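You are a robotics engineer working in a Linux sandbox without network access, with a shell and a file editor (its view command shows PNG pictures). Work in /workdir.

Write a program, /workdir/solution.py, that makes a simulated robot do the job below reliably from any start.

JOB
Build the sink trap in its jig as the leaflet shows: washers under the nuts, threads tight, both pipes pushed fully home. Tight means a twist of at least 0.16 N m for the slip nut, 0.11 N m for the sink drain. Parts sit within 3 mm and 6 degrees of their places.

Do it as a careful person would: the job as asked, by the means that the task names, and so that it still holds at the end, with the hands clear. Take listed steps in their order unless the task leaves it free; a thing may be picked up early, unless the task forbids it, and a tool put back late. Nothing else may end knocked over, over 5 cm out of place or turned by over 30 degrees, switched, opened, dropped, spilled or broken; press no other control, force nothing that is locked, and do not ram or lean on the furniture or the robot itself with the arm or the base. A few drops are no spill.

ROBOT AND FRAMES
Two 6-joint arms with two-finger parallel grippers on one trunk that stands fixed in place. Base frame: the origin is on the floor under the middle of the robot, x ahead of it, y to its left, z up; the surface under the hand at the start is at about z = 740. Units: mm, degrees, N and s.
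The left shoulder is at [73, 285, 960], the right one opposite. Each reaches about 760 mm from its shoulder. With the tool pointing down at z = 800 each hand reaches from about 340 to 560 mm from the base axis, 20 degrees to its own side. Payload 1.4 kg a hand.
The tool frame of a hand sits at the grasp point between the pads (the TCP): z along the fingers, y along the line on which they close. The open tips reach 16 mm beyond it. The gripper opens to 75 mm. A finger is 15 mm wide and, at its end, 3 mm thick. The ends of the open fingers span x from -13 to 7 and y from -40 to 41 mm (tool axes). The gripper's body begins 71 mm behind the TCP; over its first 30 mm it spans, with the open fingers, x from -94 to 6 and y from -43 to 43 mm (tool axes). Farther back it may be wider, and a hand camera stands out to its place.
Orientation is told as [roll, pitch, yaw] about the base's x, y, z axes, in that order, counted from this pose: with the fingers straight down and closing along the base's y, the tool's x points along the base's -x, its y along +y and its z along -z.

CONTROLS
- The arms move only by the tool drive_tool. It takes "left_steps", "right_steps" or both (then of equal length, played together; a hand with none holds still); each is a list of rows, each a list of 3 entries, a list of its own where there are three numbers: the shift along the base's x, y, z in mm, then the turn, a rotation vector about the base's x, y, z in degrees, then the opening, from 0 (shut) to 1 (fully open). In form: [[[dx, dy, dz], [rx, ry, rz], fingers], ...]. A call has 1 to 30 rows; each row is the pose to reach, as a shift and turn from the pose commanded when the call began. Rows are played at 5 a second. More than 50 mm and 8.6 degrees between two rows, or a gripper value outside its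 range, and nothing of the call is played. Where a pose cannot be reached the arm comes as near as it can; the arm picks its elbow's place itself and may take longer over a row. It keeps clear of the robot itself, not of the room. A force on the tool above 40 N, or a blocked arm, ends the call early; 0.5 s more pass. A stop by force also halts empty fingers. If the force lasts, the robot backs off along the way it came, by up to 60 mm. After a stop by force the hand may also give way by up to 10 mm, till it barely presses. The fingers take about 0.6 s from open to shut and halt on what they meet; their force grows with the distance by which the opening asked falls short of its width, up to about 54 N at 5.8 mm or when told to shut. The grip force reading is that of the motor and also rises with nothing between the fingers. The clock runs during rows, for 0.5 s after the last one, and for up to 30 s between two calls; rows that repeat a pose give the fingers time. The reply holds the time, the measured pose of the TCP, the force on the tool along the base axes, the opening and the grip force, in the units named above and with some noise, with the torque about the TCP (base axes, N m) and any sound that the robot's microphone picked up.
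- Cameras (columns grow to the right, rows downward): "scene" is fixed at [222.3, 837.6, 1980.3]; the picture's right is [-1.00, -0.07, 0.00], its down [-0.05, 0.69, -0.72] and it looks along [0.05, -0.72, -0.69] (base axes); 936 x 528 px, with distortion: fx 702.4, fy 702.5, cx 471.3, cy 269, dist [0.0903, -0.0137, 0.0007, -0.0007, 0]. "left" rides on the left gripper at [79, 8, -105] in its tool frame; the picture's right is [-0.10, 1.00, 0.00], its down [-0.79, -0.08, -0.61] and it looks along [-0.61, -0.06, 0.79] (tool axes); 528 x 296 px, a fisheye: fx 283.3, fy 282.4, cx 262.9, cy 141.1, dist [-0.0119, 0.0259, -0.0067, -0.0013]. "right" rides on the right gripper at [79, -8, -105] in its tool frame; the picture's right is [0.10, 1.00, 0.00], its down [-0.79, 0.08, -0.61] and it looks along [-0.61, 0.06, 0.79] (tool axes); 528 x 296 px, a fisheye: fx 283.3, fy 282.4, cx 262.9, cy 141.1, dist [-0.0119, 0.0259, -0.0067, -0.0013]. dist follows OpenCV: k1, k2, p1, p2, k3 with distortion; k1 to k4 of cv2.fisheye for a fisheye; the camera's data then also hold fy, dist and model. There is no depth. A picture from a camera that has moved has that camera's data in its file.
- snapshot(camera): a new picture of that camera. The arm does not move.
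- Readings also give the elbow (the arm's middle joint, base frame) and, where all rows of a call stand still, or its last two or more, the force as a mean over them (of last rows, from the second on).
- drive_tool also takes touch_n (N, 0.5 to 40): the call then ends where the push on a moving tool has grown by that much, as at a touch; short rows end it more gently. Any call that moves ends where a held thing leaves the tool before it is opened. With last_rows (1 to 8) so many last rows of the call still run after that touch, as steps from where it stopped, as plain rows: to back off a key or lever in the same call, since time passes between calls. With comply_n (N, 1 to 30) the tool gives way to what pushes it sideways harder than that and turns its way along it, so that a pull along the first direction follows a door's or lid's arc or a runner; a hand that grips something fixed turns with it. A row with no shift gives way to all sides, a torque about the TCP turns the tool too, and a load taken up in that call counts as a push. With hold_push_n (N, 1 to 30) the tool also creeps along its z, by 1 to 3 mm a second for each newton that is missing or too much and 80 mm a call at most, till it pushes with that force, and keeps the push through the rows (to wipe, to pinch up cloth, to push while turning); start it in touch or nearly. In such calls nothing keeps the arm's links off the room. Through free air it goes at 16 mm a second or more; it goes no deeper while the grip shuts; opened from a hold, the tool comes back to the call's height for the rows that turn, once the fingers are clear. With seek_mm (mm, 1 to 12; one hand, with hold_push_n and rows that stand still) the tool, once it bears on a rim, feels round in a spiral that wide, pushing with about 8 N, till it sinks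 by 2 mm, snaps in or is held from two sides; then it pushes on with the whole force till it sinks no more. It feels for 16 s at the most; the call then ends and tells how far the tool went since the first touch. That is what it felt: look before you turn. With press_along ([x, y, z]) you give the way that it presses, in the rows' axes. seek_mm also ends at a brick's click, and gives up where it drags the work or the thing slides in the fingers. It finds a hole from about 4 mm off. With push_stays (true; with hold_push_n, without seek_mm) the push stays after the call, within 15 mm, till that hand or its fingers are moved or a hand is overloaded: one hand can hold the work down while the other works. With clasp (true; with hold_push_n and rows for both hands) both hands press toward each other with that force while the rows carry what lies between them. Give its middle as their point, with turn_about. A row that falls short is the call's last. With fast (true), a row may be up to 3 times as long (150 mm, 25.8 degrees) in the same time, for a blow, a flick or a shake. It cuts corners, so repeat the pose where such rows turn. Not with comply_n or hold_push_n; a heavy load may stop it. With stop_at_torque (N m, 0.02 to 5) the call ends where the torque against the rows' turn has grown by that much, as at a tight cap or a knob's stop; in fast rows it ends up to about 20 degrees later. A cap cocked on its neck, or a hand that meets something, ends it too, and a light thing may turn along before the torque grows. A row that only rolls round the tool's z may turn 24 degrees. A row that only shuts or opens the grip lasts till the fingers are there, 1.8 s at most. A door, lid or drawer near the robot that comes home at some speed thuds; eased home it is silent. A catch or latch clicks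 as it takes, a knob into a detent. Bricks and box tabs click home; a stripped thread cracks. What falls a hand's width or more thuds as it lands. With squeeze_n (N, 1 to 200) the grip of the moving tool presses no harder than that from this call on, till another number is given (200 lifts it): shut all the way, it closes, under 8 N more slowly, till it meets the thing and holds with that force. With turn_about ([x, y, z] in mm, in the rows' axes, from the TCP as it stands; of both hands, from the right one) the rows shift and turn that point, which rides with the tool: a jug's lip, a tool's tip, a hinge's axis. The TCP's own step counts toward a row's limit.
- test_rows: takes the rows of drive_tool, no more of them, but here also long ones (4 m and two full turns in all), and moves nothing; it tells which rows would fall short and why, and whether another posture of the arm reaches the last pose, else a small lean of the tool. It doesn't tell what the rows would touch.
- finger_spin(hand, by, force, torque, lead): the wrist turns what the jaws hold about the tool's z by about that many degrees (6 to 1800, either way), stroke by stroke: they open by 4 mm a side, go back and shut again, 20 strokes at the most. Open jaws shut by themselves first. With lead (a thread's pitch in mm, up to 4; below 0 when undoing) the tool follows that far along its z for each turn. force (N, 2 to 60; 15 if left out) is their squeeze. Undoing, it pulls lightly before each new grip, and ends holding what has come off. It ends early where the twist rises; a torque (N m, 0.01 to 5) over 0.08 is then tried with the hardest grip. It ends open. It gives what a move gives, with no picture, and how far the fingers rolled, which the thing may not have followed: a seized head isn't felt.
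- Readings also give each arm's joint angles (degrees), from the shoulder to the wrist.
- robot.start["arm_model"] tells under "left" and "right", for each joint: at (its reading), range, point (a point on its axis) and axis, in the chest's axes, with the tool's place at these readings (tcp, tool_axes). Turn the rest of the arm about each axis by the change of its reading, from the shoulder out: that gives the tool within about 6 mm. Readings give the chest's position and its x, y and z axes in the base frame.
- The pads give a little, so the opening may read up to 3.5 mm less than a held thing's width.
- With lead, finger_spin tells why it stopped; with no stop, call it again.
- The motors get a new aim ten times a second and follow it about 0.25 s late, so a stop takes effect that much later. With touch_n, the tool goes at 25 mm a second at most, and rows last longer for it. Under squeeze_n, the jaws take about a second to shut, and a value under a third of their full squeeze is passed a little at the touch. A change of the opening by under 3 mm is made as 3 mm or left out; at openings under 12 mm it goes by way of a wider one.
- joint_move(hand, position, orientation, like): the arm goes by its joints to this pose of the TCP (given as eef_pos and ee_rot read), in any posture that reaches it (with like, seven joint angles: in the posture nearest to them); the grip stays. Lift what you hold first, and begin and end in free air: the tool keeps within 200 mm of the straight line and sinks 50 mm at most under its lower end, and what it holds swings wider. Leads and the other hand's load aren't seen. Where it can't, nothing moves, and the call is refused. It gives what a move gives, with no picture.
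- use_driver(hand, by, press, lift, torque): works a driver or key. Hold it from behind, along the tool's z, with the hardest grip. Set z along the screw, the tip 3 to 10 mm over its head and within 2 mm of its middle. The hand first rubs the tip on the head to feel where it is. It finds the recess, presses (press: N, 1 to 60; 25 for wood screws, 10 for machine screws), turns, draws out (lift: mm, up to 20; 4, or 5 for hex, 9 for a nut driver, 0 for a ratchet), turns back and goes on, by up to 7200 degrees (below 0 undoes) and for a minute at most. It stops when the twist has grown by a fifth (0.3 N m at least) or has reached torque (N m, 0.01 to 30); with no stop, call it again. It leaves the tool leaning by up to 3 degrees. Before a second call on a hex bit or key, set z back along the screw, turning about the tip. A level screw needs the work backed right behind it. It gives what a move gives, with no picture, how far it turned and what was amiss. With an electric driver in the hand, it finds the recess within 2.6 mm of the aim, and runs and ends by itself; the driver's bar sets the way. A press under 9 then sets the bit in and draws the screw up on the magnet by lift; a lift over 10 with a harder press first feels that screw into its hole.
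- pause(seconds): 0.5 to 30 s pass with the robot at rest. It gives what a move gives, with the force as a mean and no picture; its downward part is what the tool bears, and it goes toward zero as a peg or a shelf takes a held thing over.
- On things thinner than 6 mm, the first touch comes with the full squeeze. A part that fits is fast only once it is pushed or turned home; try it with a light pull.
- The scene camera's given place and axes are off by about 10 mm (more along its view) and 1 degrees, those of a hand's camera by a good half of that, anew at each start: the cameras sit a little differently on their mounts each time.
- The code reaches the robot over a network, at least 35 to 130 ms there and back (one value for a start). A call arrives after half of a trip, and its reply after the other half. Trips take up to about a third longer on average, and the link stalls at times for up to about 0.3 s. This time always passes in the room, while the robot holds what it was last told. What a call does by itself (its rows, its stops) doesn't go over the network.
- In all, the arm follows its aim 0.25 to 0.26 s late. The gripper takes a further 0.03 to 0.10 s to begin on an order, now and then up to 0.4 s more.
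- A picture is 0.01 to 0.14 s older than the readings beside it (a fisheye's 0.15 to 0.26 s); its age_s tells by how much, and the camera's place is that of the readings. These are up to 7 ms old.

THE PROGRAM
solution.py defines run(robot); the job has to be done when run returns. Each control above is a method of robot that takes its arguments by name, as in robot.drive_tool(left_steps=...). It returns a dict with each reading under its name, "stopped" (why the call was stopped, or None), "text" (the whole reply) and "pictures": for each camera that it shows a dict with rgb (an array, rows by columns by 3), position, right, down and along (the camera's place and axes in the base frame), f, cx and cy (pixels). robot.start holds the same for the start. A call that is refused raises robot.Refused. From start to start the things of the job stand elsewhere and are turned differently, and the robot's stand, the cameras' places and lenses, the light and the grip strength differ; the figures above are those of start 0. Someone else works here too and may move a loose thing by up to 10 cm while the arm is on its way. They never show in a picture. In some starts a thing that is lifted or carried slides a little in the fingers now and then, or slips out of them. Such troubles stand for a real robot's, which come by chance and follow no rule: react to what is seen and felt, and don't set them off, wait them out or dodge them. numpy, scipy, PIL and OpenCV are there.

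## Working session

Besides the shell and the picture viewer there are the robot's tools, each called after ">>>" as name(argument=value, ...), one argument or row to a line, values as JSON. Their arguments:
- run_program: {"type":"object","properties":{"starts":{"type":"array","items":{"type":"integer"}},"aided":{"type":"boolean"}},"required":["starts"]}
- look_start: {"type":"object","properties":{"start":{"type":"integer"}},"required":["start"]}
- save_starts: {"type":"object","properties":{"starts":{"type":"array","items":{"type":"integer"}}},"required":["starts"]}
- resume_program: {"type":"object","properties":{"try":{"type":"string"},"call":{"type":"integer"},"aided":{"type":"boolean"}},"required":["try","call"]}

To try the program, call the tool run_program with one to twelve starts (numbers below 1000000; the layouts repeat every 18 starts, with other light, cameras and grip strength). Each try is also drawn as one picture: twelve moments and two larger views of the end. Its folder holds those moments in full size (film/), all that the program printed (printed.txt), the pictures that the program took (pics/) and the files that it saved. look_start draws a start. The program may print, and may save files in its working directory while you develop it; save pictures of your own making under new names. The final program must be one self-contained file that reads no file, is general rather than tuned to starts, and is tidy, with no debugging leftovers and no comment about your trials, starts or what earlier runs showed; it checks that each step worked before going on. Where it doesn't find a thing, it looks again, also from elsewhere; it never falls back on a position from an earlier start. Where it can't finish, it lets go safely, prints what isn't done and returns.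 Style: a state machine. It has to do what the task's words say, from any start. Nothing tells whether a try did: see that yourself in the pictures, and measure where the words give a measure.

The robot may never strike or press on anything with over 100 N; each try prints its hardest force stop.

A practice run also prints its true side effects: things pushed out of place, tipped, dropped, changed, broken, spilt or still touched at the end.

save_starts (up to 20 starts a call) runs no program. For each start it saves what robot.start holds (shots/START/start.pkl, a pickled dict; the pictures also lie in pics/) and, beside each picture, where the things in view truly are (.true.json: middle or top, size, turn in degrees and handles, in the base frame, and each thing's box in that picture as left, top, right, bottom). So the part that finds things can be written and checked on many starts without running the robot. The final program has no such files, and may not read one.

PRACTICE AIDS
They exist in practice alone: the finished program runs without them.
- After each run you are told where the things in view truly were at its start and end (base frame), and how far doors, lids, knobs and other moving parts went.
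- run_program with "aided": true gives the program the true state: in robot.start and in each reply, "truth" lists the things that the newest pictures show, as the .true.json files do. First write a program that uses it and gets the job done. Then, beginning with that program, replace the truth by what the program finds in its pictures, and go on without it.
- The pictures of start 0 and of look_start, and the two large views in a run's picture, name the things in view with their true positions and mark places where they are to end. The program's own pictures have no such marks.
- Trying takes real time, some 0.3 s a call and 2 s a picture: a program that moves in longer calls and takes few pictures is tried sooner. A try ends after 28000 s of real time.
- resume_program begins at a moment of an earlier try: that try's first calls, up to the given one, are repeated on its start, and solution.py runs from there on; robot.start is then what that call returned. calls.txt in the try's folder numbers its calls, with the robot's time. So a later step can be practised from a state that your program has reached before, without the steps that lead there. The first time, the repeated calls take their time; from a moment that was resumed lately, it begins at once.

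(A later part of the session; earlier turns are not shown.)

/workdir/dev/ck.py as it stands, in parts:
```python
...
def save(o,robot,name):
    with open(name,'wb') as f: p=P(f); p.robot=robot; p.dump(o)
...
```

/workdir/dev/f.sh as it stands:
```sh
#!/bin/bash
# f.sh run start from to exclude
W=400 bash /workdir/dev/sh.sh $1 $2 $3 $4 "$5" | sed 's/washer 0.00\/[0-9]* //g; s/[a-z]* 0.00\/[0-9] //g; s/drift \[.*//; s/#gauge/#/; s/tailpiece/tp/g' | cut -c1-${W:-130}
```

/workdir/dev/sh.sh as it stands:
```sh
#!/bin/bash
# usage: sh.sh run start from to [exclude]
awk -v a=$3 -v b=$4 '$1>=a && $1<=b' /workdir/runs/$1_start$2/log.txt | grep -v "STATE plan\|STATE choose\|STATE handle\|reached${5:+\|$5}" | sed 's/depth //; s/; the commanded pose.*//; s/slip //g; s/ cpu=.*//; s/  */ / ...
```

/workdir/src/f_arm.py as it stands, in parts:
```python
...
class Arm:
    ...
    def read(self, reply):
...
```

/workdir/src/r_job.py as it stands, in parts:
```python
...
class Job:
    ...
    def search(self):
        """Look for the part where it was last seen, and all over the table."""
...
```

```bash
cd /workdir/dev; echo == 135; ./f.sh 072 135 150 200 '#' ; ./f.sh 072 135 280 312 '#'; echo == 112; ./f.sh 072 112 735 815 '#'
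```

```text
== 135
155 STATE leave_be sink drain t=394
155 PLAN tp pick r z54 t25 j3=130 o14 | put r z55 t0 j3=96 o22
161 spotted tp 0.58 [ 1.2 0.8 1.5 2. -0.1 -0.2]
171 closed 30.8 32 56.2
173 PLAN tp put r z55 t0 j3=96 o22
173 path right 2 22.0 0.12
174 STOPPED drive_tool stopped in row 15 (right hand): the held thing left the tool
174 TROUBLE the right arm was stopped on its way
174 STATE recover tp t=434
175 STATE search tp t=435
286 STATE leave_be tp t=680
286 PLAN trap bend pick l z117 t11 j3=86 o22 | pass>r z97 | place r z97 t30 j3=96 o22
292 spotted trap bend 0.83 [ 0.1 -1.2 -0.1 -1. 0.1 0.3]
302 closed 42.3 43 55.9
303 STOPPED drive_tool stopped in row 7 (left hand): the held thing left the tool
303 TROUBLE the hand was stopped while lifting the trap bend
303 STATE recover trap bend t=712
305 STATE search trap bend t=715
== 112
735 shaken 0
736 look -17.5 side 4.3 tilt 6.2 F [ 2. -0. 1.] roll 3.8
737 shaken 0
738 look -4.8 side 1.6 tilt 1.8 F [ 2. -1. 1.] roll 4.3
739 look -5.2 side 1.1 tilt 1.7 F [ 2. -1. 1.] roll 4.4
740 STATE push_home wall arm t=1373
740 grasp 404.18 right 58.83 32.0 0
758 spin -6.33
763 spin 0.67
764 push 4.0 True [0. 1. 6.] [-0.04 0.01 0.05] -2.57 [ 0.2 0.4 -0.7 0.6 -0.3 -0.1]
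765 push 8.0 True [-1. -3. 9.] [ 0.01 -0.15 0.12] -2.57 [-0.2 0.5 -0.3 0.9 -0.6 -0.3]
767 push 12.0 True [ 0. -4. 13.] [-0.07 -0.24 0.17] -2.61 [ 0.2 -0.9 0.5 0.5 -0.4 -0.4]
768 STOPPED drive_tool stopped in row 4 (right hand): the arm was blocked (hand on something outside)
768 push 16.0 False [-1. 1. 2.] [0.1 0.06 0.14] -2.61 [-2. -1.6 -3.9 1.3 0. -0.9]
770 push 20.0 False [-0. 1. 3.] [0.16 0.07 0.17] -2.72 [ 1.2 -1.7 0.6 0.2 -0.3 -0.4]
771 push 24.0 False [0. 1. 2.] [0.13 0.11 0.04] -2.72 [ 0.4 -1. 0.4 0.4 -0.4 -0.5]
772 STOPPED drive_tool stopped in row 9 (right hand): the arm was blocked (hand on something outside)
772 push 28.0 False [1. 0. 4.] [0.15 0.1 0.15] -2.72 [-0.6 -0.5 -3. 1.1 0.1 -0.6]
773 STOPPED drive_tool stopped in row 7 (right hand): the arm was blocked (hand on something outside)
773 push 32.0 False [-0. -1. 3.] [0.08 0.06 0.04] -2.72 [-1. -0.8 -2.9 1.8 -0.2 -1. ]
774 STOPPED drive_tool stopped in row 7 (right hand): the arm was blocked (hand on something outside)
774 push 36.0 False [ 2. -1. 4.] [0.02 0.06 0.02] -2.72 [-2.1 -1.1 -4.8 2.3 0.4 -1.3]
775 STOPPED drive_tool stopped in row 8 (right hand): the arm was blocked (hand on something outside)
775 push 40.0 False [ 0. -2. 4.] [0.05 0.09 0.06] -2.72 [-1.8 -1.1 -3.7 2.5 0.4 -1.5]
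777 TROUBLE the wall arm does not go home
777 STATE recover wall arm t=1440
780 STATE examine wall arm t=1446
786 EXAMINED wall arm -1.2 0.1 1.8 bend [-6. 1.1 0.4 0.9 5.4 -0.1] arm 506 -39 871 y-92 t5
786 STATE push_home wall arm t=1462
786 grasp 423.61 right 37.85 32.0 0
799 spin -0.76
800 push 4.0 True [-1. -0. 4.] [ 0.16 -0.04 0.07] -1.43 [ 0.4 1.8 0.8 0.2 -0.3 0.1]
801 push 8.0 True [-1. -1. 7.] [ 0.32 -0.09 0.02] -1.43 [ 1.3 1.1 1.2 0.1 -0.4 0.1]
803 push 12.0 True [ 2. -1. 14.] [ 0.31 -0.02 0.04] -1.39 [-0.5 -0. 0.1 0. 0.1 -0. ]
804 push 16.0 True [ 0. -1. 17.] [ 0.4 -0.09 0.01] -1.39 [ 0.6 0.6 0.6 0.1 -0.2 -0. ]
806 SOUND heard snap
806 push 20.0 False [-0. -1. 17.] [ 0.25 -0.04 0.07] -1.48 [ 0.3 -0. -0.9 -0.1 0. -0. ]
806 push 24.0 False [-0. -1. 17.] [ 0.25 -0.04 0.07] -1.48 [ 0.3 -0. -0.9 -0.1 0. -0. ]
808 spin -0.34
808 roll [-1.14 1.76]
814 roll [-1.25 -4.73]
```

```bash
cd /workdir/src; cat q_mate.py
```

```text
# ---------------------------------------------------------------- fitting a part

NEAR_THREAD = -11.5
PROBES = ((0, 0), (0, 0), (1, 0), (-1, 0), (0, 0.7), (0, -0.7), (1.8, 0), (-1.8, 0), (1, 0.7), (-1, -0.7), (1, -0.7), (-1, 0.7))


def wrist_lever(arm, q):
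    """How far, horizontally, the fingertips are from the wrist."""
    frames = arm.links.frames(q)
    return np.linalg.norm((frames[-1] - frames[3])[..., :2, 3], axis=-1)


class Mating:
    """A hand that brings the part in it to its place. Depths count along the way in, and are zero at home."""

    def __init__(self, bench, part, move):
        self.bench, self.part, self.move, self.arm = bench, part, move, move.arm
        self.like = move.tool @ inv(move.grip)
        self.gauge, self.near = Gauge(bench, self.arm, part.base), False
        self.aside, self.slant = np.zeros(3), IDENTITY

    def home(self):
        return likeness(self.part, self.part.goal(), self.like)

    def way(self):
        return self.home()[:3, :3] @ self.part.way

    def pose(self):
        return self.arm.tool() @ self.arm.hold

    def mouth(self):
        return apply(self.pose(), self.part.mouth)

    def offset(self):
        """The part's depth, how far it is off to the side, and its tilt."""
        off, way = self.mouth() - apply(self.home(), self.part.mouth) - self.aside, self.way()
        return off @ way, norm(np.cross(off, way)), angle_between(self.pose()[:3, :3] @ self.part.way, way)

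    def tool_at(self, depth):
        """The tool's pose with the part at a depth, set aside and slanted as is wanted at present."""
        home = self.home()
        return shift(depth * self.way() + self.aside) @ about(apply(home, self.part.mouth), self.slant) @ home @ inv(self.arm.hold)

    def aim(self, across, along):
        part = self.part
        return Aim(apply(self.arm.hold, part.mouth), self.way(), across, along, tilt=1.5, spin=8.0 if part.is_round else 1.5)

    def hover(self, depth, across, along):
        return self.arm.settle(self.tool_at(depth), self.aim(across, along))

    def advance(self, depth, force=0.0, step=2.5, across=0.5, along=0.7, patience=2):
        """Work the part in by taps till it is at a depth or goes no farther. Returns the depth reached."""
        arm, aim, idle = self.arm, self.aim(across, along), 0
        deepest = here = self.offset()[0]
        while here < depth - 0.5 and idle < patience:
            miss, point = aim.miss(arm.tool(), self.tool_at(min(depth + along, here + step)))
            stopped = arm.tap(arm.best_change(miss, point, aim.weights), arm.load_for(point, force * self.way()), free=False)
            checked(stopped, 'fitting the ' + self.part.name)
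            here = self.offset()[0]
            idle, deepest = 0 if here > deepest + 0.4 else idle + 1, max(deepest, here)
            note('mate', self, 'advance %.0f' % force)
        return here

    def look(self, touched=False):
        support = self.gauge.look(touched)
        note('mate', self, 'look')
        if is_empty(self.arm) or support[self.part] < 0.3:
            raise Trouble('the %s has slipped' % self.part.name)

    def bring(self):
        bench, arm = self.bench, self.arm
        bench.park(arm.other)
        bench.go(arm, arm.links.joints(self.tool_at(-self.part.run)))
        self.near, arm.heard, arm.other.heard = True, '', ''
        for again in (False, True, True):
            self.look(again)
            if self.gauge.sees_trap():
                return
        raise Trouble('the %s is not to be seen' % self.part.base.name)

    def misses_seal(self):
        """Whether the seal that belongs under the part has gone."""
        seal = self.part.seal
        return self.gauge.in_view.get(seal, 0) > 40 and self.gauge.support[seal] < 0.15

    def line_up(self, across, short=3.0):
        """Bring the part to just short of where it goes in."""
        if self.offset()[0] < -self.part.entry - short - 6:
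            self.hover(-self.part.entry - short - 4, 1.2, 2.5)
            self.look()
        for _ in range(3):
            self.hover(-self.part.entry - short, across, 1.8)
            self.look()
            if self.offset()[1] < 1.4 * across:
                break

    def enter(self, across, least, askew=90.0):
        """Get the part `least` mm into its opening. Whenever the rim stops it or turns it askew, try a little to one side."""
        inside, outward = least - self.part.entry, self.across_view()
        for attempt, (ahead, beside) in enumerate(PROBES):
            self.aside = ahead * outward + beside * np.cross(self.way(), outward)
            self.line_up(across)
            for along in (2.0, 1.0):
                self.advance(inside + 1.5, step=4.0, across=across, along=along)
                self.look(True)
                depth, off, tilt = self.offset()
                if depth > inside and tilt < askew + 0.25 * attempt:
                    return
                if depth > inside or off > 1.6 * across:
                    break
        raise Trouble('the %s does not go in' % self.part.name)

    def across_view(self):
        """The direction across the way in that leads away from the camera; along it the camera judges worst."""
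        ray = self.mouth() - (self.arm.tool() @ self.arm.seat)[:3, 3]
        return unit(ray - ray @ self.way() * self.way())

    def pose_for(self, aside, lead, depth):
        """Set the part aside and slant it, so that the edge toward `lead` goes ahead by as many degrees as that is long."""
        self.aside, self.slant = aside, turn(np.cross(lead, self.way()))
        return self.tool_at(depth)

    def wriggle(self, steps, push):
        """Shake the part through poses, given as for pose_for, of which the last is a straight one."""
        goals, forces = [self.pose_for(*step) for step in steps], [push * self.way()] * len(steps)
        checked(self.arm.shake(goals, self.mouth(), forces), 'fitting the ' + self.part.name)
        self.look(True)

    def hook_on(self, push):
        """Get a ring over the end of a pipe, which leaves it less play than the camera can make out.

        It comes slanted and set aside, so that its leading edge passes outside the pipe. Then it is drawn back till
        that edge lies against the pipe, and righted.
        """
        arm, entry, sides = self.arm, self.part.entry, np.outer((1, -1), self.across_view())
        Q = arm.links.joints(np.array([self.pose_for(2.5 * side, 12 * side, -entry - 4) for side in sides]))
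        room = gaps(arm_balls(arm, Q, hand_balls(arm.side, arm.opening)), self.bench.obstacles(arm))
        side = sides[np.argmin(posture_cost(Q, -90) + 10 * np.maximum(8 - room, 0) - 20 * sides[:, 2])]
        note('log', 'hook', side @ sides[0], side, room, joint_margin(Q))
        self.pose_for(2.5 * side, 12 * side, -entry)
        self.line_up(0.8, 7.0)
        self.advance(0.5 - entry, step=3.0, across=0.8, along=1.0)
        steps = ((2.5, 12, 1), (1, 12, 3), (-1, 11, 4), (-2.5, 8, 5), (-2, 4, 7), (-1, 0, 9), (0, 0, 11))
        self.wriggle([(aside * side, slant * side, depth - entry) for aside, slant, depth in steps], push)

    def rock_on(self, depth, push, slants):
        """Till a ring has come to a depth, rock it round and round, so that it slips off the rim that it may sit on."""
        for slant in slants:
            here, ahead = self.offset()[0], self.across_view()
            if here < depth:
                note('log', 'rock', slant)
                sides = [0 * ahead] + [apply(turn(angle * self.way()), ahead) for angle in range(0, 360, 72)] + [0 * ahead]
                self.wriggle([(-0.3 * slant * side, slant * side, here + 4) for side in sides], push)
        return self.offset()[0] > depth

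    def slide(self, depth):
        """Move a ring along the pipe that it is on, without drawing it toward the pipe's middle."""
        off = self.mouth() - apply(self.home(), self.part.mouth)
        self.aside = off - off @ self.way() * self.way()
        self.advance(depth, across=0.8, patience=3)
        self.look(True)

    def work_in(self):
        """Get a pipe through nut and washer, which leave it less play than the camera can make out.

        It is set down leaning outward, so that one edge dips into the nut, and is then rubbed outward till that edge
        meets the wall of the hole. Under its push the bend rolls outward to its stop, and stays there.
        Where the pipe sticks, it is rubbed and rocked to and fro, in both directions by turns.
        """
        arm, bend, side = self.arm, self.part.base, np.sign(self.part.place[0, 3])
        outward, sideways = side * bend.goal()[:3, 0], side * bend.goal()[:3, 1]
        self.aside, self.slant = -2.5 * outward, turn((ROLL + 5 - side * bend.deviation()[4]) * sideways)
        self.line_up(1.0, 6.0)
        if not self.gauge.sees_trap():
            raise Trouble('the %s is not to be seen' % bend.name)
        for force in (0.0, 1.0, 2.0):
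            if self.advance(3 - self.part.entry, force, step=4.0, across=1.0, along=1.5) > 1 - self.part.entry:
                break
        self.confirm(-3 - self.part.entry)
        self.aside, depth, idle = np.zeros(3), self.offset()[0], 0
        while depth < -5 and idle < 6:
            lean = np.interp(depth, (-32, -26, -20), (5, 2.5, -1.5)) * sideways
            rolled = about(apply(bend.pose, bend.pivot), turn((ROLL - side * bend.deviation()[4]) * sideways))
            rubs = np.outer((0, 2, 4, 4, 0), (depth < -21) * outward)
            if idle:
                rubs = np.outer((-2, -4, -1, 2, 4, 1, 0), outward if idle % 2 else sideways)
            goals = []
            for rub in rubs:
                self.slant = turn(lean + 0.6 * (idle > 0) * np.cross(UP, rub))
                goals.append(rolled @ self.tool_at(depth + 8))
            checked(arm.shake(goals, self.mouth(), rubs + (3 + idle) * self.way()), 'fitting the ' + self.part.name)
            note('log', 'shaken', idle)
            self.confirm()
            depth, idle = self.offset()[0], 0 if self.offset()[0] > depth + 2 else idle + 1
        self.slant = IDENTITY

    def confirm(self, depth=-np.inf):
        self.look(True)
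        if self.offset()[1] > 9.5:
            raise Trouble('the %s has missed its place' % self.part.name)
        if self.offset()[0] < depth:
            raise Trouble('the %s sticks on its way in' % self.part.name)

    def back_out(self):
        """Draw the part away again, unless it may have caught its thread and would take the trap along."""
        if not self.near or self.arm.held is not self.part:
            return
        if self.part.how == SCREWED_ON and self.offset()[0] > NEAR_THREAD and self.offset()[1] < 5:
            self.keep_hold()
        else:
            self.arm.glide(shift(min(-self.part.run - self.offset()[0], 0) * self.way()) @ self.arm.tool(), pace=6)

    def keep_hold(self):
        """Count the part as standing in the trap, with the hand still on it."""
        self.arm.relax()
        self.part.mark(True, spun(shift(self.offset()[0] * self.way()) @ self.home(), self.pose()))
        self.arm.held = None

    def release(self):
        """Let go, and watch where the part comes to rest."""
        arm, part = self.arm, self.part
        arm.relax()
        part.mark(True, self.pose())
        arm.grip(self.move.opening)
        arm.held = None
        gauge = Gauge(self.bench, arm, part, DROPPED)
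        for distance in (15.0, BACK_OFF - 15.0):
            checked(arm.glide(drawn_back(arm.tool(), distance)), 'leaving the ' + part.name)
            gauge.look()
        note('released', self, gauge.support[part])


class Grasp:
    """A hand at a part that is already in the trap. Spins are degrees about the part's axis, counted from `grip`."""
    PLAY = 13.0
    FIRM, TIGHT = 0.24, 0.36  # N m, as read with the friction of the joints

    def __init__(self, bench, part, arm, grip, width, stroke=0.0):
        self.bench, self.part, self.arm, self.grip, self.width, self.stroke = bench, part, arm, grip, width, stroke
        self.bend, self.gauge = bench.parts[0], Gauge(bench, arm, part)

    @classmethod
    def best(cls, bench, part, strokes=(0,), closing=(0, 0, 0)):
        """The grasp with which a hand can most easily bear down on the part, and turn it by one of the strokes.

        If a direction is given, the fingers are to close along that.
        """
        options, pads = [], apply(part.grips, [PAD])[:, 0]
        for arm in bench.arms:
            obstacles = bench.obstacles(arm, part, as_parked=True)
            tools = part.pose @ part.spins @ part.grips[:, None]
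            Q = arm.links.joints(tools)
            costs = posture_cost(Q, 8) + 0.02 * travel(arm.q, Q) + 0.15 * wrist_lever(arm, Q) + bench.distaste(arm, Q)
            costs += 4 * np.maximum(6 - joint_margin(arm.links.joints(drawn_back(tools))), 0)
            costs += (part.grip_costs + 2 * np.hypot(pads[:, 0], pads[:, 1]))[:, None]
            costs += 300 * np.linalg.norm(np.cross(tools[..., :3, 1], closing), axis=-1)
            for g in np.flatnonzero(np.isfinite(costs).any(1)):
                reached = np.isfinite(costs[g])
                room = gaps(arm_balls(arm, Q[g, reached], hand_balls(arm.side, part.widths[g] + cls.PLAY)), obstacles)
                costs[g, reached] += np.where(room > 2.0, 4 * np.maximum(7 - room, 0), np.inf)
            for stroke in strokes:
                worst = np.max([np.roll(costs, k, 1) for k in range(stroke // 10 + 1)], 0) + 3000 / max(stroke, 10)
                g, s = np.unravel_index(np.argmin(worst), worst.shape)
                options.append((worst[g, s], arm, part.spins[s] @ part.grips[g], part.widths[g], stroke))
        cost, *grasp = min(options, key=lambda option: option[0])
        note('log', 'grasp', cost, grasp[0].name, angle_between((part.pose @ grasp[1])[:3, 2], -UP), *grasp[2:])
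        if np.isinf(cost):
            raise Trouble('there is no room to take hold of the ' + part.name)
        return cls(bench, part, *grasp)

    def tool_at(self, spin=0.0):
        return self.part.pose @ rot_z(spin) @ self.grip

    def swing_to(self, spin, force=None):
        checked(self.arm.glide(self.tool_at(spin), 16.0, inv(self.grip)[:3, 3], force), 'turning the ' + self.part.name)

    def come(self):
        """Bring the open hand round the part: straight, if it is close by and nothing is in the way."""
        bench, arm = self.bench, self.arm
        for hand in bench.arms:
            if self.part.distance(apply(hand.tool(), [PAD]))[0] < 35:
                hand.grip(min(hand.opening + self.PLAY, FULL_OPENING))
                way = arm.links.joints(np.array([blend(hand.tool(), self.tool_at(), share) for share in np.linspace(0.2, 1, 8)]))
                balls = arm_balls(arm, way, hand_balls(arm.side, self.width + self.PLAY))
                if hand is arm and joint_margin(way).min() > 2 and gaps(balls, bench.obstacles(arm)).min() > 1.0:
                    return
                checked(hand.glide(drawn_back(hand.tool())), 'leaving the ' + self.part.name)
        bench.park(arm.other)
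        stand_off(bench, Move('hold', arm, self.tool_at(), opening=self.width + self.PLAY))
        self.gauge.look(True)
        checked(arm.glide(drawn_back(self.tool_at(), 20)), 'reaching for the ' + self.part.name)
        arm.settle(drawn_back(self.tool_at(), 20), Aim(PAD, arm.tool()[:3, 2], across=2.5, along=4.0, tilt=3.0))
        self.gauge.look()

    def take_hold(self, squeeze):
        arm = self.arm
        arm.grip(self.width + self.PLAY)
        self.swing_to(0.0)
        if self.gauge.look(True)[self.part] < 0.3 and self.part in self.gauge.in_view:
            raise Trouble('the %s is not to be seen between the fingers' % self.part.name)
        arm.settle(self.tool_at(), Aim(PAD, across=2.5, along=2.0, tilt=3.0, spin=10.0 if self.part.is_round else 2.0), tries=5)
        arm.grip(0.0, squeeze)
        if not max(self.width - 7, 1.5) < arm.opening < self.width + 4:
            raise Trouble('the fingers did not close on the ' + self.part.name)

    def turn(self, stroke, squeeze, push):
        """Make one stroke down the thread. Returns the twist that it took."""
        self.take_hold(squeeze)
        for spin in np.linspace(0, -stroke, (stroke + 49) // 50 + 1)[1:]:
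            self.swing_to(spin, -push * UP)
            twist = self.arm.torque[2]
            note('log', 'stroke', spin, 'depth', self.part.misfit()[0], 'twist', self.arm.torque[2], 'w', self.arm.opening)
            if twist > self.FIRM:
                break
        self.arm.relax()
        return twist

    def screw_down(self):
        """Turn the part, with a squeeze under which the fingers slip on a tight one. Returns whether it has got tight."""
        twists = self.part.twists
        for turned in range(0, 1700 + 4 * self.stroke, self.stroke):
            firm = [twist for twist in twists[-4:] if twist > self.FIRM]
            if len(firm) == 4 or (len(firm) > 1 and max(firm) > self.TIGHT):
                return True
            if firm:
                twists.append(self.turn(20, 17.0 * 1.3 ** (len(firm) - 1), 0.0))
            else:
                twists.append(self.turn(self.stroke, 17.0, 2.5 * (turned < 500 or self.part.misfit()[0] < -4)))
        return False

    def watch_roll(self):
        """The bend rolls in the jig when the hand moves what is fixed to it; work out how far it has."""
        centre, axis = apply(self.bend.pose, self.bend.pivot), self.bench.jig.pose[:3, 1]
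        levers = [apply(tool, PAD) - centre for tool in (self.tool_at(), self.arm.tool())]
        self.bend.pose = about(centre, swing(*(levers if self.part.is_round else np.cross(levers, axis)))) @ self.bend.pose
        self.look()

    def look(self):
        """Look at the part while the fingers are shut on it."""
        self.gauge.look(True)
        self.grip = inv(self.part.pose) @ self.arm.tool()

    def align(self):
        """Turn the part about its axis till it points the right way, with more twist whenever it hardly follows."""
        arm, part, twist, before = self.arm, self.part, 0.0, np.inf
        for _ in range(8):
            spin = as_nudge(inv(part.place) @ part.local)[5]
            note('log', 'spin', spin)
            if abs(spin) < 0.8:
                break
            twist, before = twist + 0.14 * (spin / before > 0.75), spin
            if twist and abs(spin) < 5:
                arm.play(np.linspace(arm.command, arm.pressing(part.pose[:3, 3], 0 * UP, -np.sign(spin) * twist * UP), 3)[1:])
                arm.relax()
            else:
                arm.settle(self.tool_at(-spin), Aim(inv(self.grip)[:3, 3], across=1.0, along=2.0, tilt=2.0, spin=0.6), tries=4)
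            part.pose = spun(part.pose, arm.tool() @ inv(self.grip))
            self.watch_roll()

    def push(self):
        """Push the part down ever harder, the hardest pushes only briefly. Returns whether it has snapped home."""
        arm, part = self.arm, self.part
        for force in np.arange(4.0, 41.0, 4.0):
            snapped = any('snap' in hand.heard for hand in self.bench.arms)
            command = arm.pressing(apply(part.pose, 15 * UP), -force * part.pose[:3, 2])
            if arm.can_keep(command):
                arm.play(np.linspace(arm.command, command, 4)[1:])
            elif not snapped:
                arm.play([command, command, arm.command], rest=0)
            note('log', 'push', force, arm.can_keep(command), arm.force.round(0), arm.torque, part.misfit()[0], difference(self.tool_at(), arm.tool()).round(1))
            if snapped:
                break
            if force in (8.0, 16.0):
                self.watch_roll()
        arm.relax(rows=5)
        if any('snap' in hand.heard for hand in self.bench.arms):
            part.make_fast()
        self.watch_roll()
        return part.fast

    def straighten(self):
        """Stand the trap upright in the jig."""
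        arm, bend = self.arm, self.bend
        for _ in range(4):
            righting = np.cross(UP, self.bench.jig.pose[:3, :2] @ self.bench.righting())
            note('log', 'roll', righting @ self.bench.jig.pose[:3, :2])
            if norm(righting if self.part.is_round else righting @ self.bench.jig.pose[:3, 1]) < 0.6:
                break
            goal = about(apply(bend.pose, bend.pivot), turn(righting)) @ arm.tool()
            arm.settle(goal, Aim(PAD, across=0.8, along=1.0, tilt=2.0), tries=5)
            self.watch_roll()

    def shove(self, lean):
        """Tip the trap with one open finger, toward a direction by as many degrees as that is long.

        The wrist would give way first, so the push is raised whenever a tap gets the hand hardly any farther.
        """
        arm, way, centre = self.arm, unit(lean), apply(self.bend.pose, self.bend.pivot)
        self.swing_to(0.0)
        self.gauge.look()
        tipping = about(centre, turn(np.cross(UP, lean)))
        goal = shift((arm.opening - self.width) / 2 * way) @ tipping @ self.tool_at()
        aim, force, before = Aim(PAD, way, across=2.0, along=0.6), 0.0, np.inf
        while force < 3.0:
            miss, point = aim.miss(arm.tool(), goal)
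            left = miss[:3] @ way
            note('log', 'shove', left, force, miss.round(1))
            if left < 0.5:
                break
            force, before = force + 0.25 * (before - left < 0.3 * min(left, 4.0)), min(before, left)
            miss[:3] -= max(left - 4.0, 0) * way
            checked(arm.tap(arm.best_change(miss, point, aim.weights), arm.load_for(point, force * way), free=False), 'righting the trap')
        arm.relax()
        self.bend.pose = tipping @ self.bend.pose
        checked(arm.glide(shift(-5 * way) @ arm.tool()), 'leaving the ' + self.part.name)

    def slide(self, distance):
        """Move the part along its way in."""
        arm, part = self.arm, self.part
        way, before = part.pose[:3, :3] @ part.way, apply(arm.tool(), PAD)
        arm.settle(shift(distance * way) @ arm.tool(), Aim(PAD, way, across=1.0, along=0.4, tilt=2.0))
        part.pose = shift((apply(arm.tool(), PAD) - before) @ way * way) @ part.pose
        note('log', 'slid', distance, (apply(arm.tool(), PAD) - before) @ way)

    def take_out(self):
        """Count the part as being in the hand again, and draw it out of the trap."""
        arm, part = self.arm, self.part
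        away = -(part.run + part.misfit()[0]) * part.goal()[:3, :3] @ part.way
        part.mark(False, part.pose)
        arm.held, arm.hold, arm.width = part, inv(arm.tool()) @ part.pose, self.width
        checked(arm.glide(shift(away) @ arm.tool(), pace=6), 'taking out the ' + part.name)

    def let_go(self):
        self.arm.grip(self.width + self.PLAY)
        checked(self.arm.glide(drawn_back(self.arm.tool())), 'leaving the ' + self.part.name)
        self.gauge.look(True)


def take_grasp(bench, part, squeeze):
    grasp = Grasp.best(bench, part)
    grasp.come()
    grasp.take_hold(squeeze)
    grasp.look()
    return grasp


def watch(bench, part, doubt):
    """Look at a fitted part from two sides. Returns whether it was to be seen."""
    if not part.could_be_there():
        part.local = likeness(part, part.place, part.local)
    eyes, seen, local = [], 0, part.local
    for _ in range(4):
        arm = bench.aim_at(part.middle, eyes, max(170.0, 2.7 * part.shape.radius))
        if arm is not None:
            eyes.append((arm.tool() @ arm.seat)[:3, 3])
            if Gauge(bench, arm, part, doubt * 0.6 ** seen).look()[part] > 0.45 and part.could_be_there():
                seen, local = seen + 1, part.local
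            note('watched', part, seen)
            part.local = local
        if seen == 2:
            break
    return seen > 0


def watch_flange(bench, flange):
    """Find where on its pipe the flange hangs, from views square to the pipe. Returns whether it was to be seen."""
    pipe, depths = flange.base, np.arange(-36, 40, 0.4)
    places, eyes, matches = flange.place @ shift([-FLANGE_PLAY, 0, 0] + np.outer(depths, flange.way)), [], []
    flange.local = places[np.argmin(np.abs(depths - flange.misfit()[0]))]
    for _ in range(5):
        arm = bench.aim_at(apply(flange.goal(), flange.shape.middle), eyes, square_to=flange.goal()[:3, 2])
        if arm is None:
            continue
        eyes.append((arm.tool() @ arm.seat)[:3, 3])
        gauge = Gauge(bench, arm, flange, DROPPED)
        if gauge.look(True)[pipe] < 0.45:
            continue
        seen = inv(arm.tool() @ arm.seat) @ pipe.pose
        outlines = [Outline(gauge.picture, FLANGE, seen @ place, [(WALL_ARM, seen)]) for place in places]
        if np.median([outline.count for outline in outlines]) > 40:
            matches.append([outline.match_at(seen @ place, np.zeros((1, 2)))[0] * (outline.count > 20)
                            for outline, place in zip(outlines, places)])
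            match = np.mean(matches, 0)
            best = np.argmax(match)
            flange.local = places[best]
            note('log', 'flange', depths[np.argmax(matches[-1])], depths[best], match[best], match[np.abs(depths - depths[best]) > 3].max())
            note('watched', flange, len(matches))
            if len(matches) > 1 and match[best] > max(0.45, match[np.abs(depths - depths[best]) > 3].max() + 0.1):
                return True
    if matches:
        flange.local = places[best]
    return bool(matches) and match[best] > 0.45
```

```bash
cd /workdir/dev; cat truth.py | head -30; ls ../runs/072_start117 | grep -v ck_; for s in 117 135 153 114 113; do echo == $s; n=$(grep -m1 "STATE inspect" ../runs/072_start$s/log.txt | cut -d' ' -f1); awk -v a=$n '$1>=a' ../runs/072_start$s/log.txt | grep "EXAMINED\|lean\|STATE sw\|STATE sh\|spin" | sed 's/EXAMINED//; s/  */ /g' | cut -c1-140; done
```

```text
import json,os,glob
TRUTH={}
for s in os.listdir('/workdir/shots'):
    for f in glob.glob(f'/workdir/shots/{s}/pics/*.true.json'):
        for t in json.load(open(f))['things']:
            L=TRUTH.setdefault(int(s)%18,[])
            if not any(u['name']==t['name'] and sum(abs(a-b) for a,b in zip(u['centre'],t['centre']))<8 for u in L): L.append(t)
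calls.txt
film
film.png
g
lag.txt
log.txt
pics
printed.txt
solution.py
== 117
1577 strainer 1.4 1.6 1.9 bend [-3.6 1.4 0.1 1.9 2.8 0.5] strainer 505 -190 972 y92 t3
1581 wall arm -0.4 0.1 0.9 bend [-3. 1.6 0.1 2.1 2.4 -0. ] arm 508 -337 876 y-89 t3
1586 trap bend 0.2 0.7 3.1 bend [-3.1 1.3 -0.2 1.8 2.6 0.2] bend 509 -225 817 y-90 t3
1586 lean [-2.85 1.76]
1610 wall arm -0.4 0.1 0.9 bend [ 0.7 1.4 -0.1 2. -1.2 0.1] arm 508 -333 883 y-90 t2
1615 trap bend 0.4 0.7 2.1 bend [ 0.8 1.1 -0.4 1.7 -1.2 0.2] bend 509 -225 817 y-90 t2
1615 lean [0.97 1.67]
1639 wall arm -0.4 0.2 1.0 bend [ 1.2 0.2 -0.4 -0.2 -1.5 -0.1] arm 512 -332 883 y-89 t2
1644 trap bend 0.6 0.5 1.4 bend [ 1. -0. -0.6 -0.4 -1.4 -0. ] bend 510 -225 817 y-90 t2
1644 lean [ 1.11 -0.41]
1670 wall arm -0.4 0.1 0.8 bend [ 1.7 -0.3 -0.4 -0.5 -1.5 -0.2] arm 512 -333 883 y-89 t2
1674 trap bend 0.4 0.3 1.4 bend [ 1.2 -0.2 -0.4 -0.4 -1.3 -0. ] bend 510 -225 817 y-90 t2
1674 lean [ 1.09 -0.41]
1699 wall arm -0.4 0.1 1.0 bend [ 1. 0.4 -0.3 0. -1. 0.2] arm 512 -333 882 y-89 t2
1705 trap bend 0.4 0.3 1.2 bend [ 0.8 -0.3 -0.4 -0.4 -1.1 0.1] bend 510 -225 817 y-90 t2
1705 lean [ 0.81 -0.43]
1726 wall arm -0.3 0.1 0.7 bend [ 2. -0.1 -0.4 -0.3 -2.3 -0.6] arm 512 -333 882 y-89 t2
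1731 trap bend 0.6 0.5 1.5 bend [ 1. -0.5 -0.6 -0.8 -1.3 0.1] bend 510 -225 817 y-90 t2
1731 lean [ 1.06 -0.76]
1753 wall arm -0.3 0.1 1.3 bend [ 0.6 -0. -0.5 -0.3 -0.8 -0.3] arm 512 -334 881 y-89 t1
1757 trap bend 0.6 0.3 1.1 bend [ 0.7 -0.2 -0.6 -0.5 -0.8 -0.5] bend 510 -225 817 y-90 t1
1762 wall flange 1.2 1.6 0.0 bend [ 0.9 0.3 -0.3 -0.1 -0.7 -0. ] flange 512 -382 911 y0 t91
== 135
1638 strainer 1.3 1.7 1.4 bend [-5. 1.2 0.5 1.7 4.4 -0.5] strainer 505 -195 973 y81 t4
1642 wall arm -0.2 0.2 1.4 bend [-4.7 1.2 0.4 1.6 4.1 -0.7] arm 508 -338 872 y-90 t4
1647 trap bend -0.1 1.1 4.7 bend [-5. 1. 0.3 1.8 4.3 -0.3] bend 509 -225 817 y-90 t4
1647 lean [-4.57 1.8 ]
1676 wall arm -0.2 0.2 1.3 bend [ 0.4 1.6 0.2 2.2 -0.7 -0.3] arm 508 -333 882 y-90 t2
1681 trap bend -0.1 0.9 2.0 bend [ 0.3 1. 0.1 1.8 -0.7 -0.4] bend 509 -225 817 y-90 t2
1681 lean [0.49 1.79]
1706 wall arm -0.2 0.2 1.5 bend [ 0.4 -0. 0. -0.2 -0.8 -0.6] arm 511 -333 882 y-90 t1
1711 trap bend -0.1 0.3 1.2 bend [ 0.7 0. 0.1 -0. -1. -0.7] bend 510 -225 817 y-90 t1
1711 lean [ 0.75 -0.04]
1733 wall arm -0.2 0.3 1.1 bend [-0. 0.6 0.1 0.2 -0.2 -0.2] arm 511 -334 882 y-90 t1
1739 trap bend -0.0 0.1 0.7 bend [ 0.6 -0.1 0. -0.1 -0.5 -0.4] bend 510 -225 817 y-90 t1
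1746 wall flange 1.6 1.6 0.0 bend [-0. 0.8 0.4 0.3 -0.1 0. ] flange 511 -382 911 y0 t91
1746 STATE shift_flange wall flange t=3293 cpu=463
1768 wall flange 0.8 1.6 0.0 bend [ 0.1 0.4 0.4 0.3 -0.4 -0.1] flange 511 -382 912 y-1 t91
1772 wall arm -0.3 0.3 1.5 bend [ 0.2 0.2 0.4 0.1 -0.6 -0.4] arm 511 -333 882 y-90 t1
1777 trap bend -0.3 0.6 0.9 bend [ 0.2 -0.2 0.3 0.1 -0.8 -0.4] bend 510 -225 817 y-90 t1
1783 wall flange 0.4 1.6 0.0 bend [ 0.4 -0.3 0.4 -0.3 -0.8 -0.2] flange 511 -382 912 y-1 t91
== 153
1681 strainer 1.6 2.0 2.2 bend [-5.6 0.8 0.3 0.8 4.7 0.2] strainer 509 -196 973 y92 t4
1685 wall arm -0.4 0.1 0.4 bend [-4.8 0.5 0.2 0.8 4.2 0.1] arm 509 -338 872 y-90 t4
1690 trap bend 0.1 0.6 4.1 bend [-4.5 0. 0.1 0.4 4. -0.5] bend 510 -225 817 y-90 t4
1690 lean [-4.26 0.42]
1718 wall arm -0.4 0.1 0.7 bend [ 0.3 0.7 -0.1 1. -0.3 0.2] arm 509 -334 881 y-90 t1
1722 trap bend 0.0 0.7 1.0 bend [ 1. 0.1 -0. 0.8 -0.7 -0.2] bend 510 -225 817 y-90 t1
1722 lean [0.41 0.76]
1749 wall arm -0.4 0.1 0.4 bend [ 0.8 0.2 0.2 0.1 -0.5 -0.1] arm 511 -334 881 y-90 t1
1754 trap bend -0.1 0.3 0.5 bend [ 0.7 -0.4 0.1 -0.3 -0.4 -0.1] bend 510 -225 817 y-90 t1
1760 wall flange -21.2 1.6 0.0 bend [ 0.3 0.3 0.1 0.1 -0. 0. ] flange 511 -406 910 y-111 t91
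1760 STATE shift_flange wall flange t=3242 cpu=374
1787 wall flange -20.0 1.6 0.0 bend [ 0.2 -0.1 0.3 -0.3 0.5 0.1] flange 512 -406 909 y-164 t90
1787 STATE shift_flange wall flange t=3284 cpu=383
1819 wall flange -16.4 1.6 0.0 bend [ 0.7 -0.9 0.4 -0.9 -0.5 0.3] flange 513 -401 911 y-158 t91
1819 STATE shift_flange wall flange t=3334 cpu=390
1852 wall flange -16.8 1.6 0.0 bend [ 0.3 -1.2 0.4 -1.4 -0.1 0.2] flange 513 -402 909 y-173 t90
1852 STATE shift_flange wall flange t=3388 cpu=401
1874 wall flange -0.0 1.6 0.0 bend [-0.8 -0.8 0.1 -1.1 1.1 0.3] flange 513 -387 906 y142 t89
1878 wall arm -0.2 0.1 0.7 bend [-0.8 -0.7 0.1 -1. 1.1 0.1] arm 512 -336 878 y-90 t2
1883 trap bend -0.1 0.2 1.6 bend [-0.7 -1.5 0.1 -1.3 0.9 -0.2] bend 510 -225 817 y-90 t2
1883 lean [-1.13 -1.34]
1907 wall arm -0.2 0.1 0.7 bend [ 2.9 -1. 0. -1.1 -2.4 0.1] arm 512 -332 884 y-90 t3
1912 trap bend 0.0 0.3 2.8 bend [ 2.5 -1.7 0.1 -1.4 -2.4 -0.2] bend 510 -225 817 y-90 t3
1912 lean [ 2.12 -1.41]
1939 wall arm -0.2 0.1 0.8 bend [ 1.7 -1.4 0. -1.3 -1. 0. ] arm 512 -334 882 y-90 t2
1944 trap bend -0.1 0.4 1.6 bend [ 1.3 -1.6 0.1 -1.4 -0.9 -0. ] bend 510 -225 817 y-90 t2
1944 lean [ 0.68 -1.36]
1973 wall arm -0.2 0.1 0.7 bend [ 1.7 -0.1 0.2 -0.4 -1.5 -0.1] arm 511 -333 883 y-90 t2
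1978 trap bend -0.1 0.2 1.7 bend [ 1.5 -0.9 0.1 -0.7 -1.6 -0.2] bend 510 -225 817 y-90 t2
1978 lean [ 1.33 -0.69]
2004 wall arm -0.2 0.1 0.9 bend [ 1.4 -0.4 0.1 -0.4 -1.5 0.1] arm 511 -333 883 y-90 t2
2009 trap bend -0.1 0.2 1.7 bend [ 1.5 -0.8 0.1 -0.7 -1.5 -0.3] bend 510 -225 817 y-90 t2
2009 lean [ 1.24 -0.69]
2032 wall arm -0.2 0.1 0.7 bend [ 1.4 -0.8 0.1 -0.8 -0.9 0.1] arm 512 -334 881 y-90 t1
2037 trap bend -0.0 0.4 1.2 bend [ 1.3 -0.8 0. -0.9 -0.9 -0.1] bend 510 -225 817 y-90 t1
2043 wall flange -0.0 1.6 0.0 bend [ 1.3 -0.7 0.1 -0.9 -1. -0.1] flange 512 -384 911 y-133 t91
== 114
1344 strainer 0.1 2.6 4.9 bend [ 4. 0.7 0.7 0.8 -4.4 -0.9] strainer 509 27 967 y-23 t4
1349 wall arm 0.1 0.3 1.7 bend [ 4.5 0.4 0.6 1. -4. -0.6] arm 509 -130 887 y-90 t4
1353 trap bend -0.3 0.9 4.2 bend [ 4.6 -0.2 0.4 0.6 -4.1 -0.7] bend 510 -25 817 y-91 t4
1353 STATE swing_back trap bend t=2401 cpu=341
1368 spin 1.68
1373 spin 1.45
1376 spin 1.55
1379 spin 1.6
1382 spin 1.6
1385 spin 1.57
1388 spin 1.67
1391 spin 1.66
1402 wall arm -0.3 0.3 1.3 bend [ 4.9 0.7 0.3 0.9 -3.9 -0.8] arm 510 -130 887 y-90 t4
1406 trap bend -0.1 1.0 4.1 bend [ 4.9 0. 0.2 0.4 -4. -0.9] bend 510 -25 817 y-91 t4
1406 lean [3.7 0.4]
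1435 wall arm -0.3 0.3 1.2 bend [ 1.8 1.3 0.2 1.5 -0.6 -0.5] arm 509 -135 880 y-89 t1
1440 trap bend -0.1 0.7 1.3 bend [ 0.9 0.8 0.1 1.2 -0.3 -0.2] bend 510 -25 817 y-90 t1
1440 lean [0.05 1.23]
1462 wall arm -0.3 0.3 1.6 bend [ 0.5 -0.3 0.3 -0.2 0.1 -0.1] arm 512 -135 880 y-89 t1
1467 trap bend -0.2 0.5 0.6 bend [ 0.6 -0.8 0.2 -0.5 -0.2 -0.3] bend 510 -25 817 y-90 t1
1472 wall flange -2.8 1.6 0.0 bend [ 0.9 -0.1 0.3 0.1 -0. 0. ] flange 513 -188 909 y-180 t90
1472 STATE shift_flange wall flange t=2631 cpu=394
1494 wall flange -0.0 1.6 0.0 bend [ 1.2 0.1 0.3 0.4 -0.2 0. ] flange 514 -185 909 y-179 t90
1498 wall arm -0.3 0.3 1.6 bend [ 1. -0.6 0.4 -0.3 -0.1 -0.1] arm 513 -135 880 y-89 t1
1502 trap bend -0.3 0.6 0.6 bend [ 0.2 -1.1 0.3 -0.5 0.1 0. ] bend 510 -25 817 y-90 t1
1508 wall flange -0.0 1.6 0.0 bend [ 0.8 -0.5 0.3 -0.3 0. 0.3] flange 514 -185 909 y-179 t90
== 113
1981 strainer 1.4 2.3 1.5 bend [ 0.3 1.7 -0.2 2.1 -0.8 -0.5] strainer 556 67 970 y10 t2
1985 wall arm 0.0 0.2 1.4 bend [ 0.2 1.9 0. 2.3 -0.8 -0.5] arm 558 -84 881 y-90 t2
1990 trap bend -0.1 0.8 2.3 bend [ 0.5 1.4 0.1 2.1 -0.9 -0.6] bend 560 25 817 y-90 t2
1990 lean [0.61 2.1 ]
2016 wall arm -0.0 0.2 1.3 bend [ 0.3 -0.9 0.2 -0.5 -0.2 -0.6] arm 561 -85 880 y-90 t1
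2021 trap bend -0.2 0.4 1.0 bend [ 0.4 -0.8 0.2 -0.5 -0.2 -0.8] bend 560 24 817 y-90 t1
2026 wall flange -0.0 1.6 0.0 bend [ 0.8 -0.4 0.2 -0.4 0. -0.2] flange 562 -136 908 y0 t90
```

```bash
cd /workdir/dev; grep -l "crack" ../runs/07*/log.txt; ./f.sh 072 153 1760 1875 '#\|flange -[0-9.]* -[0-9.]* 0' | head -40; echo; ./f.sh 072 117 1644 1670 '#'; ./f.sh 072 117 1674 1699 '#';  ./f.sh 072 117 1586 1610 '#'
```

```text
1760 EXAMINED wall flange -21.2 1.6 0.0 bend [ 0.3 0.3 0.1 0.1 -0. 0. ] flange 511 -406 910 y-111 t91
1760 STATE shift_flange wall flange t=3242
1760 grasp 318.92 right 12.43 58 0
1779 slid 21.7 6.36
1782 STATE examine wall flange t=3270
1787 EXAMINED wall flange -20.0 1.6 0.0 bend [ 0.2 -0.1 0.3 -0.3 0.5 0.1] flange 512 -406 909 y-164 t90
1787 STATE shift_flange wall flange t=3284
1787 grasp 319.65 right 11.76 58 0
1810 slid 20.5 7.01
1813 STATE examine wall flange t=3319
1819 EXAMINED wall flange -16.4 1.6 0.0 bend [ 0.7 -0.9 0.4 -0.9 -0.5 0.3] flange 513 -401 911 y-158 t91
1819 STATE shift_flange wall flange t=3334
1819 grasp 324.34 right 20.33 58 0
1843 slid 16.9 3.54
1846 STATE examine wall flange t=3373
1852 EXAMINED wall flange -16.8 1.6 0.0 bend [ 0.3 -1.2 0.4 -1.4 -0.1 0.2] flange 513 -402 909 y-173 t90
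1852 STATE shift_flange wall flange t=3388
1852 grasp 318.85 right 8.19 58 0
1866 slid 17.3 17.39
1869 STATE examine wall flange t=3414
1874 flange 1.2 -0.0 0.62 0.35
1874 EXAMINED wall flange -0.0 1.6 0.0 bend [-0.8 -0.8 0.1 -1.1 1.1 0.3] flange 513 -387 906 y142 t89
1874 STATE inspect wall flange t=3432

1644 EXAMINED trap bend 0.6 0.5 1.4 bend [ 1. -0. -0.6 -0.4 -1.4 -0. ] bend 510 -225 817 y-90 t2
1644 STATE stand_upright trap bend t=2987
1644 lean [ 1.11 -0.41]
1644 grasp 329.09 right 29.07 58 0
1654 shove 13.73 0.0 [ 1.7 -13.7 0.6 1. 0. -0.3]
1655 shove 7.76 0.0 [-0.4 -7.8 1.1 1.2 0.1 0.4]
1656 shove 3.59 0.0 [-0.9 -3.6 0.8 1.4 0. 0.6]
1657 shove 0.57 0.0 [-0.5 -0.6 0.8 1.6 -0.2 0.6]
1658 shove 0.09 0.0 [-0.8 -0.1 0.7 1.7 -0.2 0.3]
1663 STATE inspect trap bend t=3014
1670 EXAMINED wall arm -0.4 0.1 0.8 bend [ 1.7 -0.3 -0.4 -0.5 -1.5 -0.2] arm 512 -333 883 y-89 t2
1674 EXAMINED trap bend 0.4 0.3 1.4 bend [ 1.2 -0.2 -0.4 -0.4 -1.3 -0. ] bend 510 -225 817 y-90 t2
1674 STATE stand_upright trap bend t=3038
1674 lean [ 1.09 -0.41]
1674 grasp 332.79 right 36.59 58 0
1684 shove 12.19 0.0 [ 0.6 -12.2 0.9 0.5 -0.2 -0.5]
1685 shove 6.47 0.0 [-1.6 -6.5 0.6 1.1 0.2 0.3]
1686 shove 2.82 0.0 [-1.2 -2.8 -0.8 1.8 0.3 0.7]
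1687 shove 0.72 0.0 [-0.2 -0.7 -0.4 2.6 0.1 1. ]
1688 shove 1.85 0.0 [-0.1 -1.8 -0.3 2.7 0.1 0.9]
1689 shove 0.4 0.25 [-0.7 -0.4 -0.5 2.7 0.2 1. ]
1694 STATE inspect trap bend t=3065
1699 EXAMINED wall arm -0.4 0.1 1.0 bend [ 1. 0.4 -0.3 0. -1. 0.2] arm 512 -333 882 y-89 t2
1586 EXAMINED trap bend 0.2 0.7 3.1 bend [-3.1 1.3 -0.2 1.8 2.6 0.2] bend 509 -225 817 y-90 t3
1586 STATE stand_upright trap bend t=2874
1586 lean [-2.85 1.76]
1586 grasp 329.94 right 31.4 58 0
1594 shove 14.26 0.0 [ 2.5 14.3 -2.1 -3.6 0.1 -0.4]
1595 shove 6.73 0.0 [ 1.3 6.7 3.9 -3.5 -0.1 -1.3]
1596 shove 4.17 0.0 [ 1.5 4.2 3.4 -3.6 0. -1.7]
1597 shove 2.02 0.0 [ 0.8 2. 2.4 -3.8 0.4 -1.7]
1598 shove 0.71 0.0 [ 1. 0.7 2.2 -3.8 0.4 -1.9]
1599 shove -0.25 0.0 [-0.1 -0.3 0.7 -4.1 0.8 -1.6]
1604 STATE inspect trap bend t=2900
1610 EXAMINED wall arm -0.4 0.1 0.9 bend [ 0.7 1.4 -0.1 2. -1.2 0.1] arm 508 -333 883 y-90 t2
```

```bash
cd /workdir/dev; cat > t4.py <<'E'
import re,glob,sys
import numpy as np
# shove outcomes: lean before/after per axis
for run in sys.argv[1:]:
  for d in sorted(glob.glob(f'/workdir/runs/{run}_start*'),key=lambda d:int(d.split('start')[1])):
    try: L=open(d+'/log.txt').read().splitlines()
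    except: continue
    seq=[]
    for i,l in enumerate(L):
        if 'EXAMINED trap bend' in l and any('STATE inspect' in x for x in L[max(0,i-25):i]):
            v=[float(x) for x in re.search(r'bend \[([^]]*)\]',l).group(1).split()]
            seq.append((-v[4]-0.25,v[3], 'lean' in ' '.join(L[i+1:i+3])))
    out=[]
    for a,b in zip(seq,seq[1:]):
        if a[2]:
            k=int(abs(a[1])*.75>abs(a[0])); out.append('%s %.1f>%.1f'%('xy'[k],a[k],b[k]))
    print(d.split('start')[1],'L%d'%(int(d.split('start')[1])%18),' | '.join(out),'END %.1f %.1f'%seq[-1][:2] if seq else '')
E
python t4.py 072 070
```

```text
108 L0 x -4.0>0.0 END 0.0 0.5
109 L1 x -2.6>0.9 | y 1.4>-0.1 | x 0.8>0.3 END -0.1 0.5
111 L3 x 3.8>0.2 | y 1.5>-0.1 END -0.3 0.7
112 L4 x -2.5>1.1 | y 1.9>-0.5 | x 0.9>0.7 | x 0.7>0.2 END -0.8 -0.7
113 L5 y 2.1>-0.5 END -0.0 -0.5
114 L6 x 3.8>0.0 | y 1.2>-0.5 END -0.3 -0.5
115 L7 x 4.0>1.1 | x 1.1>1.1 | x 1.1>0.2 | y 0.9>-0.1 | x 0.8>0.2 END -0.5 -0.1
117 L9 x -2.9>0.9 | y 1.7>-0.4 | x 1.1>1.1 | x 1.1>0.9 | x 0.9>1.1 | x 1.1>0.6 END 0.6 -0.5
118 L10 x -4.0>1.6 | x 1.6>0.6 | y 2.1>-0.6 END 0.3 -0.6
125 L17 x -2.8>0.8 | y 2.0>-0.1 | x 0.8>0.3 END 0.3 0.0
135 L9 x -4.5>0.4 | y 1.8>-0.0 | x 0.8>0.2 END 0.6 0.1
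153 L9 x -4.2>0.4 | y 0.8>-0.3 | x -1.1>2.1 | x 2.1>0.7 | y -1.4>-0.7 | x 1.4>1.2 | x 1.2>0.7 END 0.7 -0.9
65 L11 x -4.0>-0.9 | y 1.5>0.3 | x -0.9>-0.9 | x -0.9>-0.7 | y 1.1>0.5 | x -0.8>-0.7 | x -0.9>-0.8 END -0.8 0.9
89 L17  
91 L1 x -2.2>-0.2 | y 1.5>0.0 | x -1.1>-1.1 | x -1.1>-1.1 | x -1.1>-1.1 | x -1.1>-0.8 | x -0.9>-1.1 | x -1.1>-1.1 END -1.1 1.2
92 L2 x 3.5>0.2 | y 1.3>-0.1 END 0.2 -0.1
93 L3 x 2.8>0.0 | y 1.4>1.1 | y 1.1>-0.1 END -0.2 -0.1
95 L5 x 4.5>-0.5 | y 1.5>-0.2 | x -0.7>-0.6 | x -0.6>-0.8 | x -0.8>-0.7 | x -0.7>-0.8 | x -0.8>-0.7 | y 1.0>-0.1 END -0.7 -0.1
96 L6 x 3.8>-0.5 | y 0.9>1.3 | y 1.3>-0.3 | x -0.9>0.4 | y 0.8>0.6 | x -1.4>-1.4 | x -1.4>-0.8 | y 1.4>-0.0 END -1.1 -0.0
97 L7 x 3.5>-0.0 | y -1.4>-0.7 END -1.9 -1.3
98 L8 y 1.8>0.3 | x -1.4>-0.9 | x -0.9>-1.1 | x -1.1>-0.9 | x -0.9>-0.9 | x -0.9>-1.1 | x -1.1>-1.1 | x -1.1>-1.1 | x -1.1>-0.8 END -0.9 0.9
101 L11 x -3.8>-1.2 | y 1.7>0.4 | x -1.2>-1.1 | x -1.1>-1.1 | x -1.1>-1.4 | x -1.4>-1.1 | x -1.1>-1.2 | x -1.2>-1.6 | x -1.6>-1.4 END -1.1 0.7
103 L13 x -4.3>-0.8 | y 1.2>0.5 | x -0.8>-0.8 | x -0.8>-0.8 | x -0.8>-0.8 | x -0.8>-0.8 | x -1.4>-0.8 END -0.8 0.8
107 L17 x -3.0>-0.5 | y 1.8>0.6 | x -0.8>-1.1 | x -1.1>-1.1 | x -1.1>-1.4 | x -1.4>-0.8 | x -0.9>-0.9 | x -0.9>-0.8 END -0.8 0.9
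```

```bash
cd /workdir/runs; ls 072_start117/film; python -c "
from PIL import Image
im=Image.open('072_start117/film.png'); print(im.size)
w,h=im.size
im.crop((0,int(h*0.62),w,h)).save('/workdir/dev/v.png')"
```

```text
00_0s.png
01_53s.png
02_162s.png
03_273s.png
04_454s.png
05_711s.png
06_1084s.png
07_1334s.png
08_1646s.png
09_2033s.png
10_2779s.png
11_3206s.png
(1280, 1000)
```

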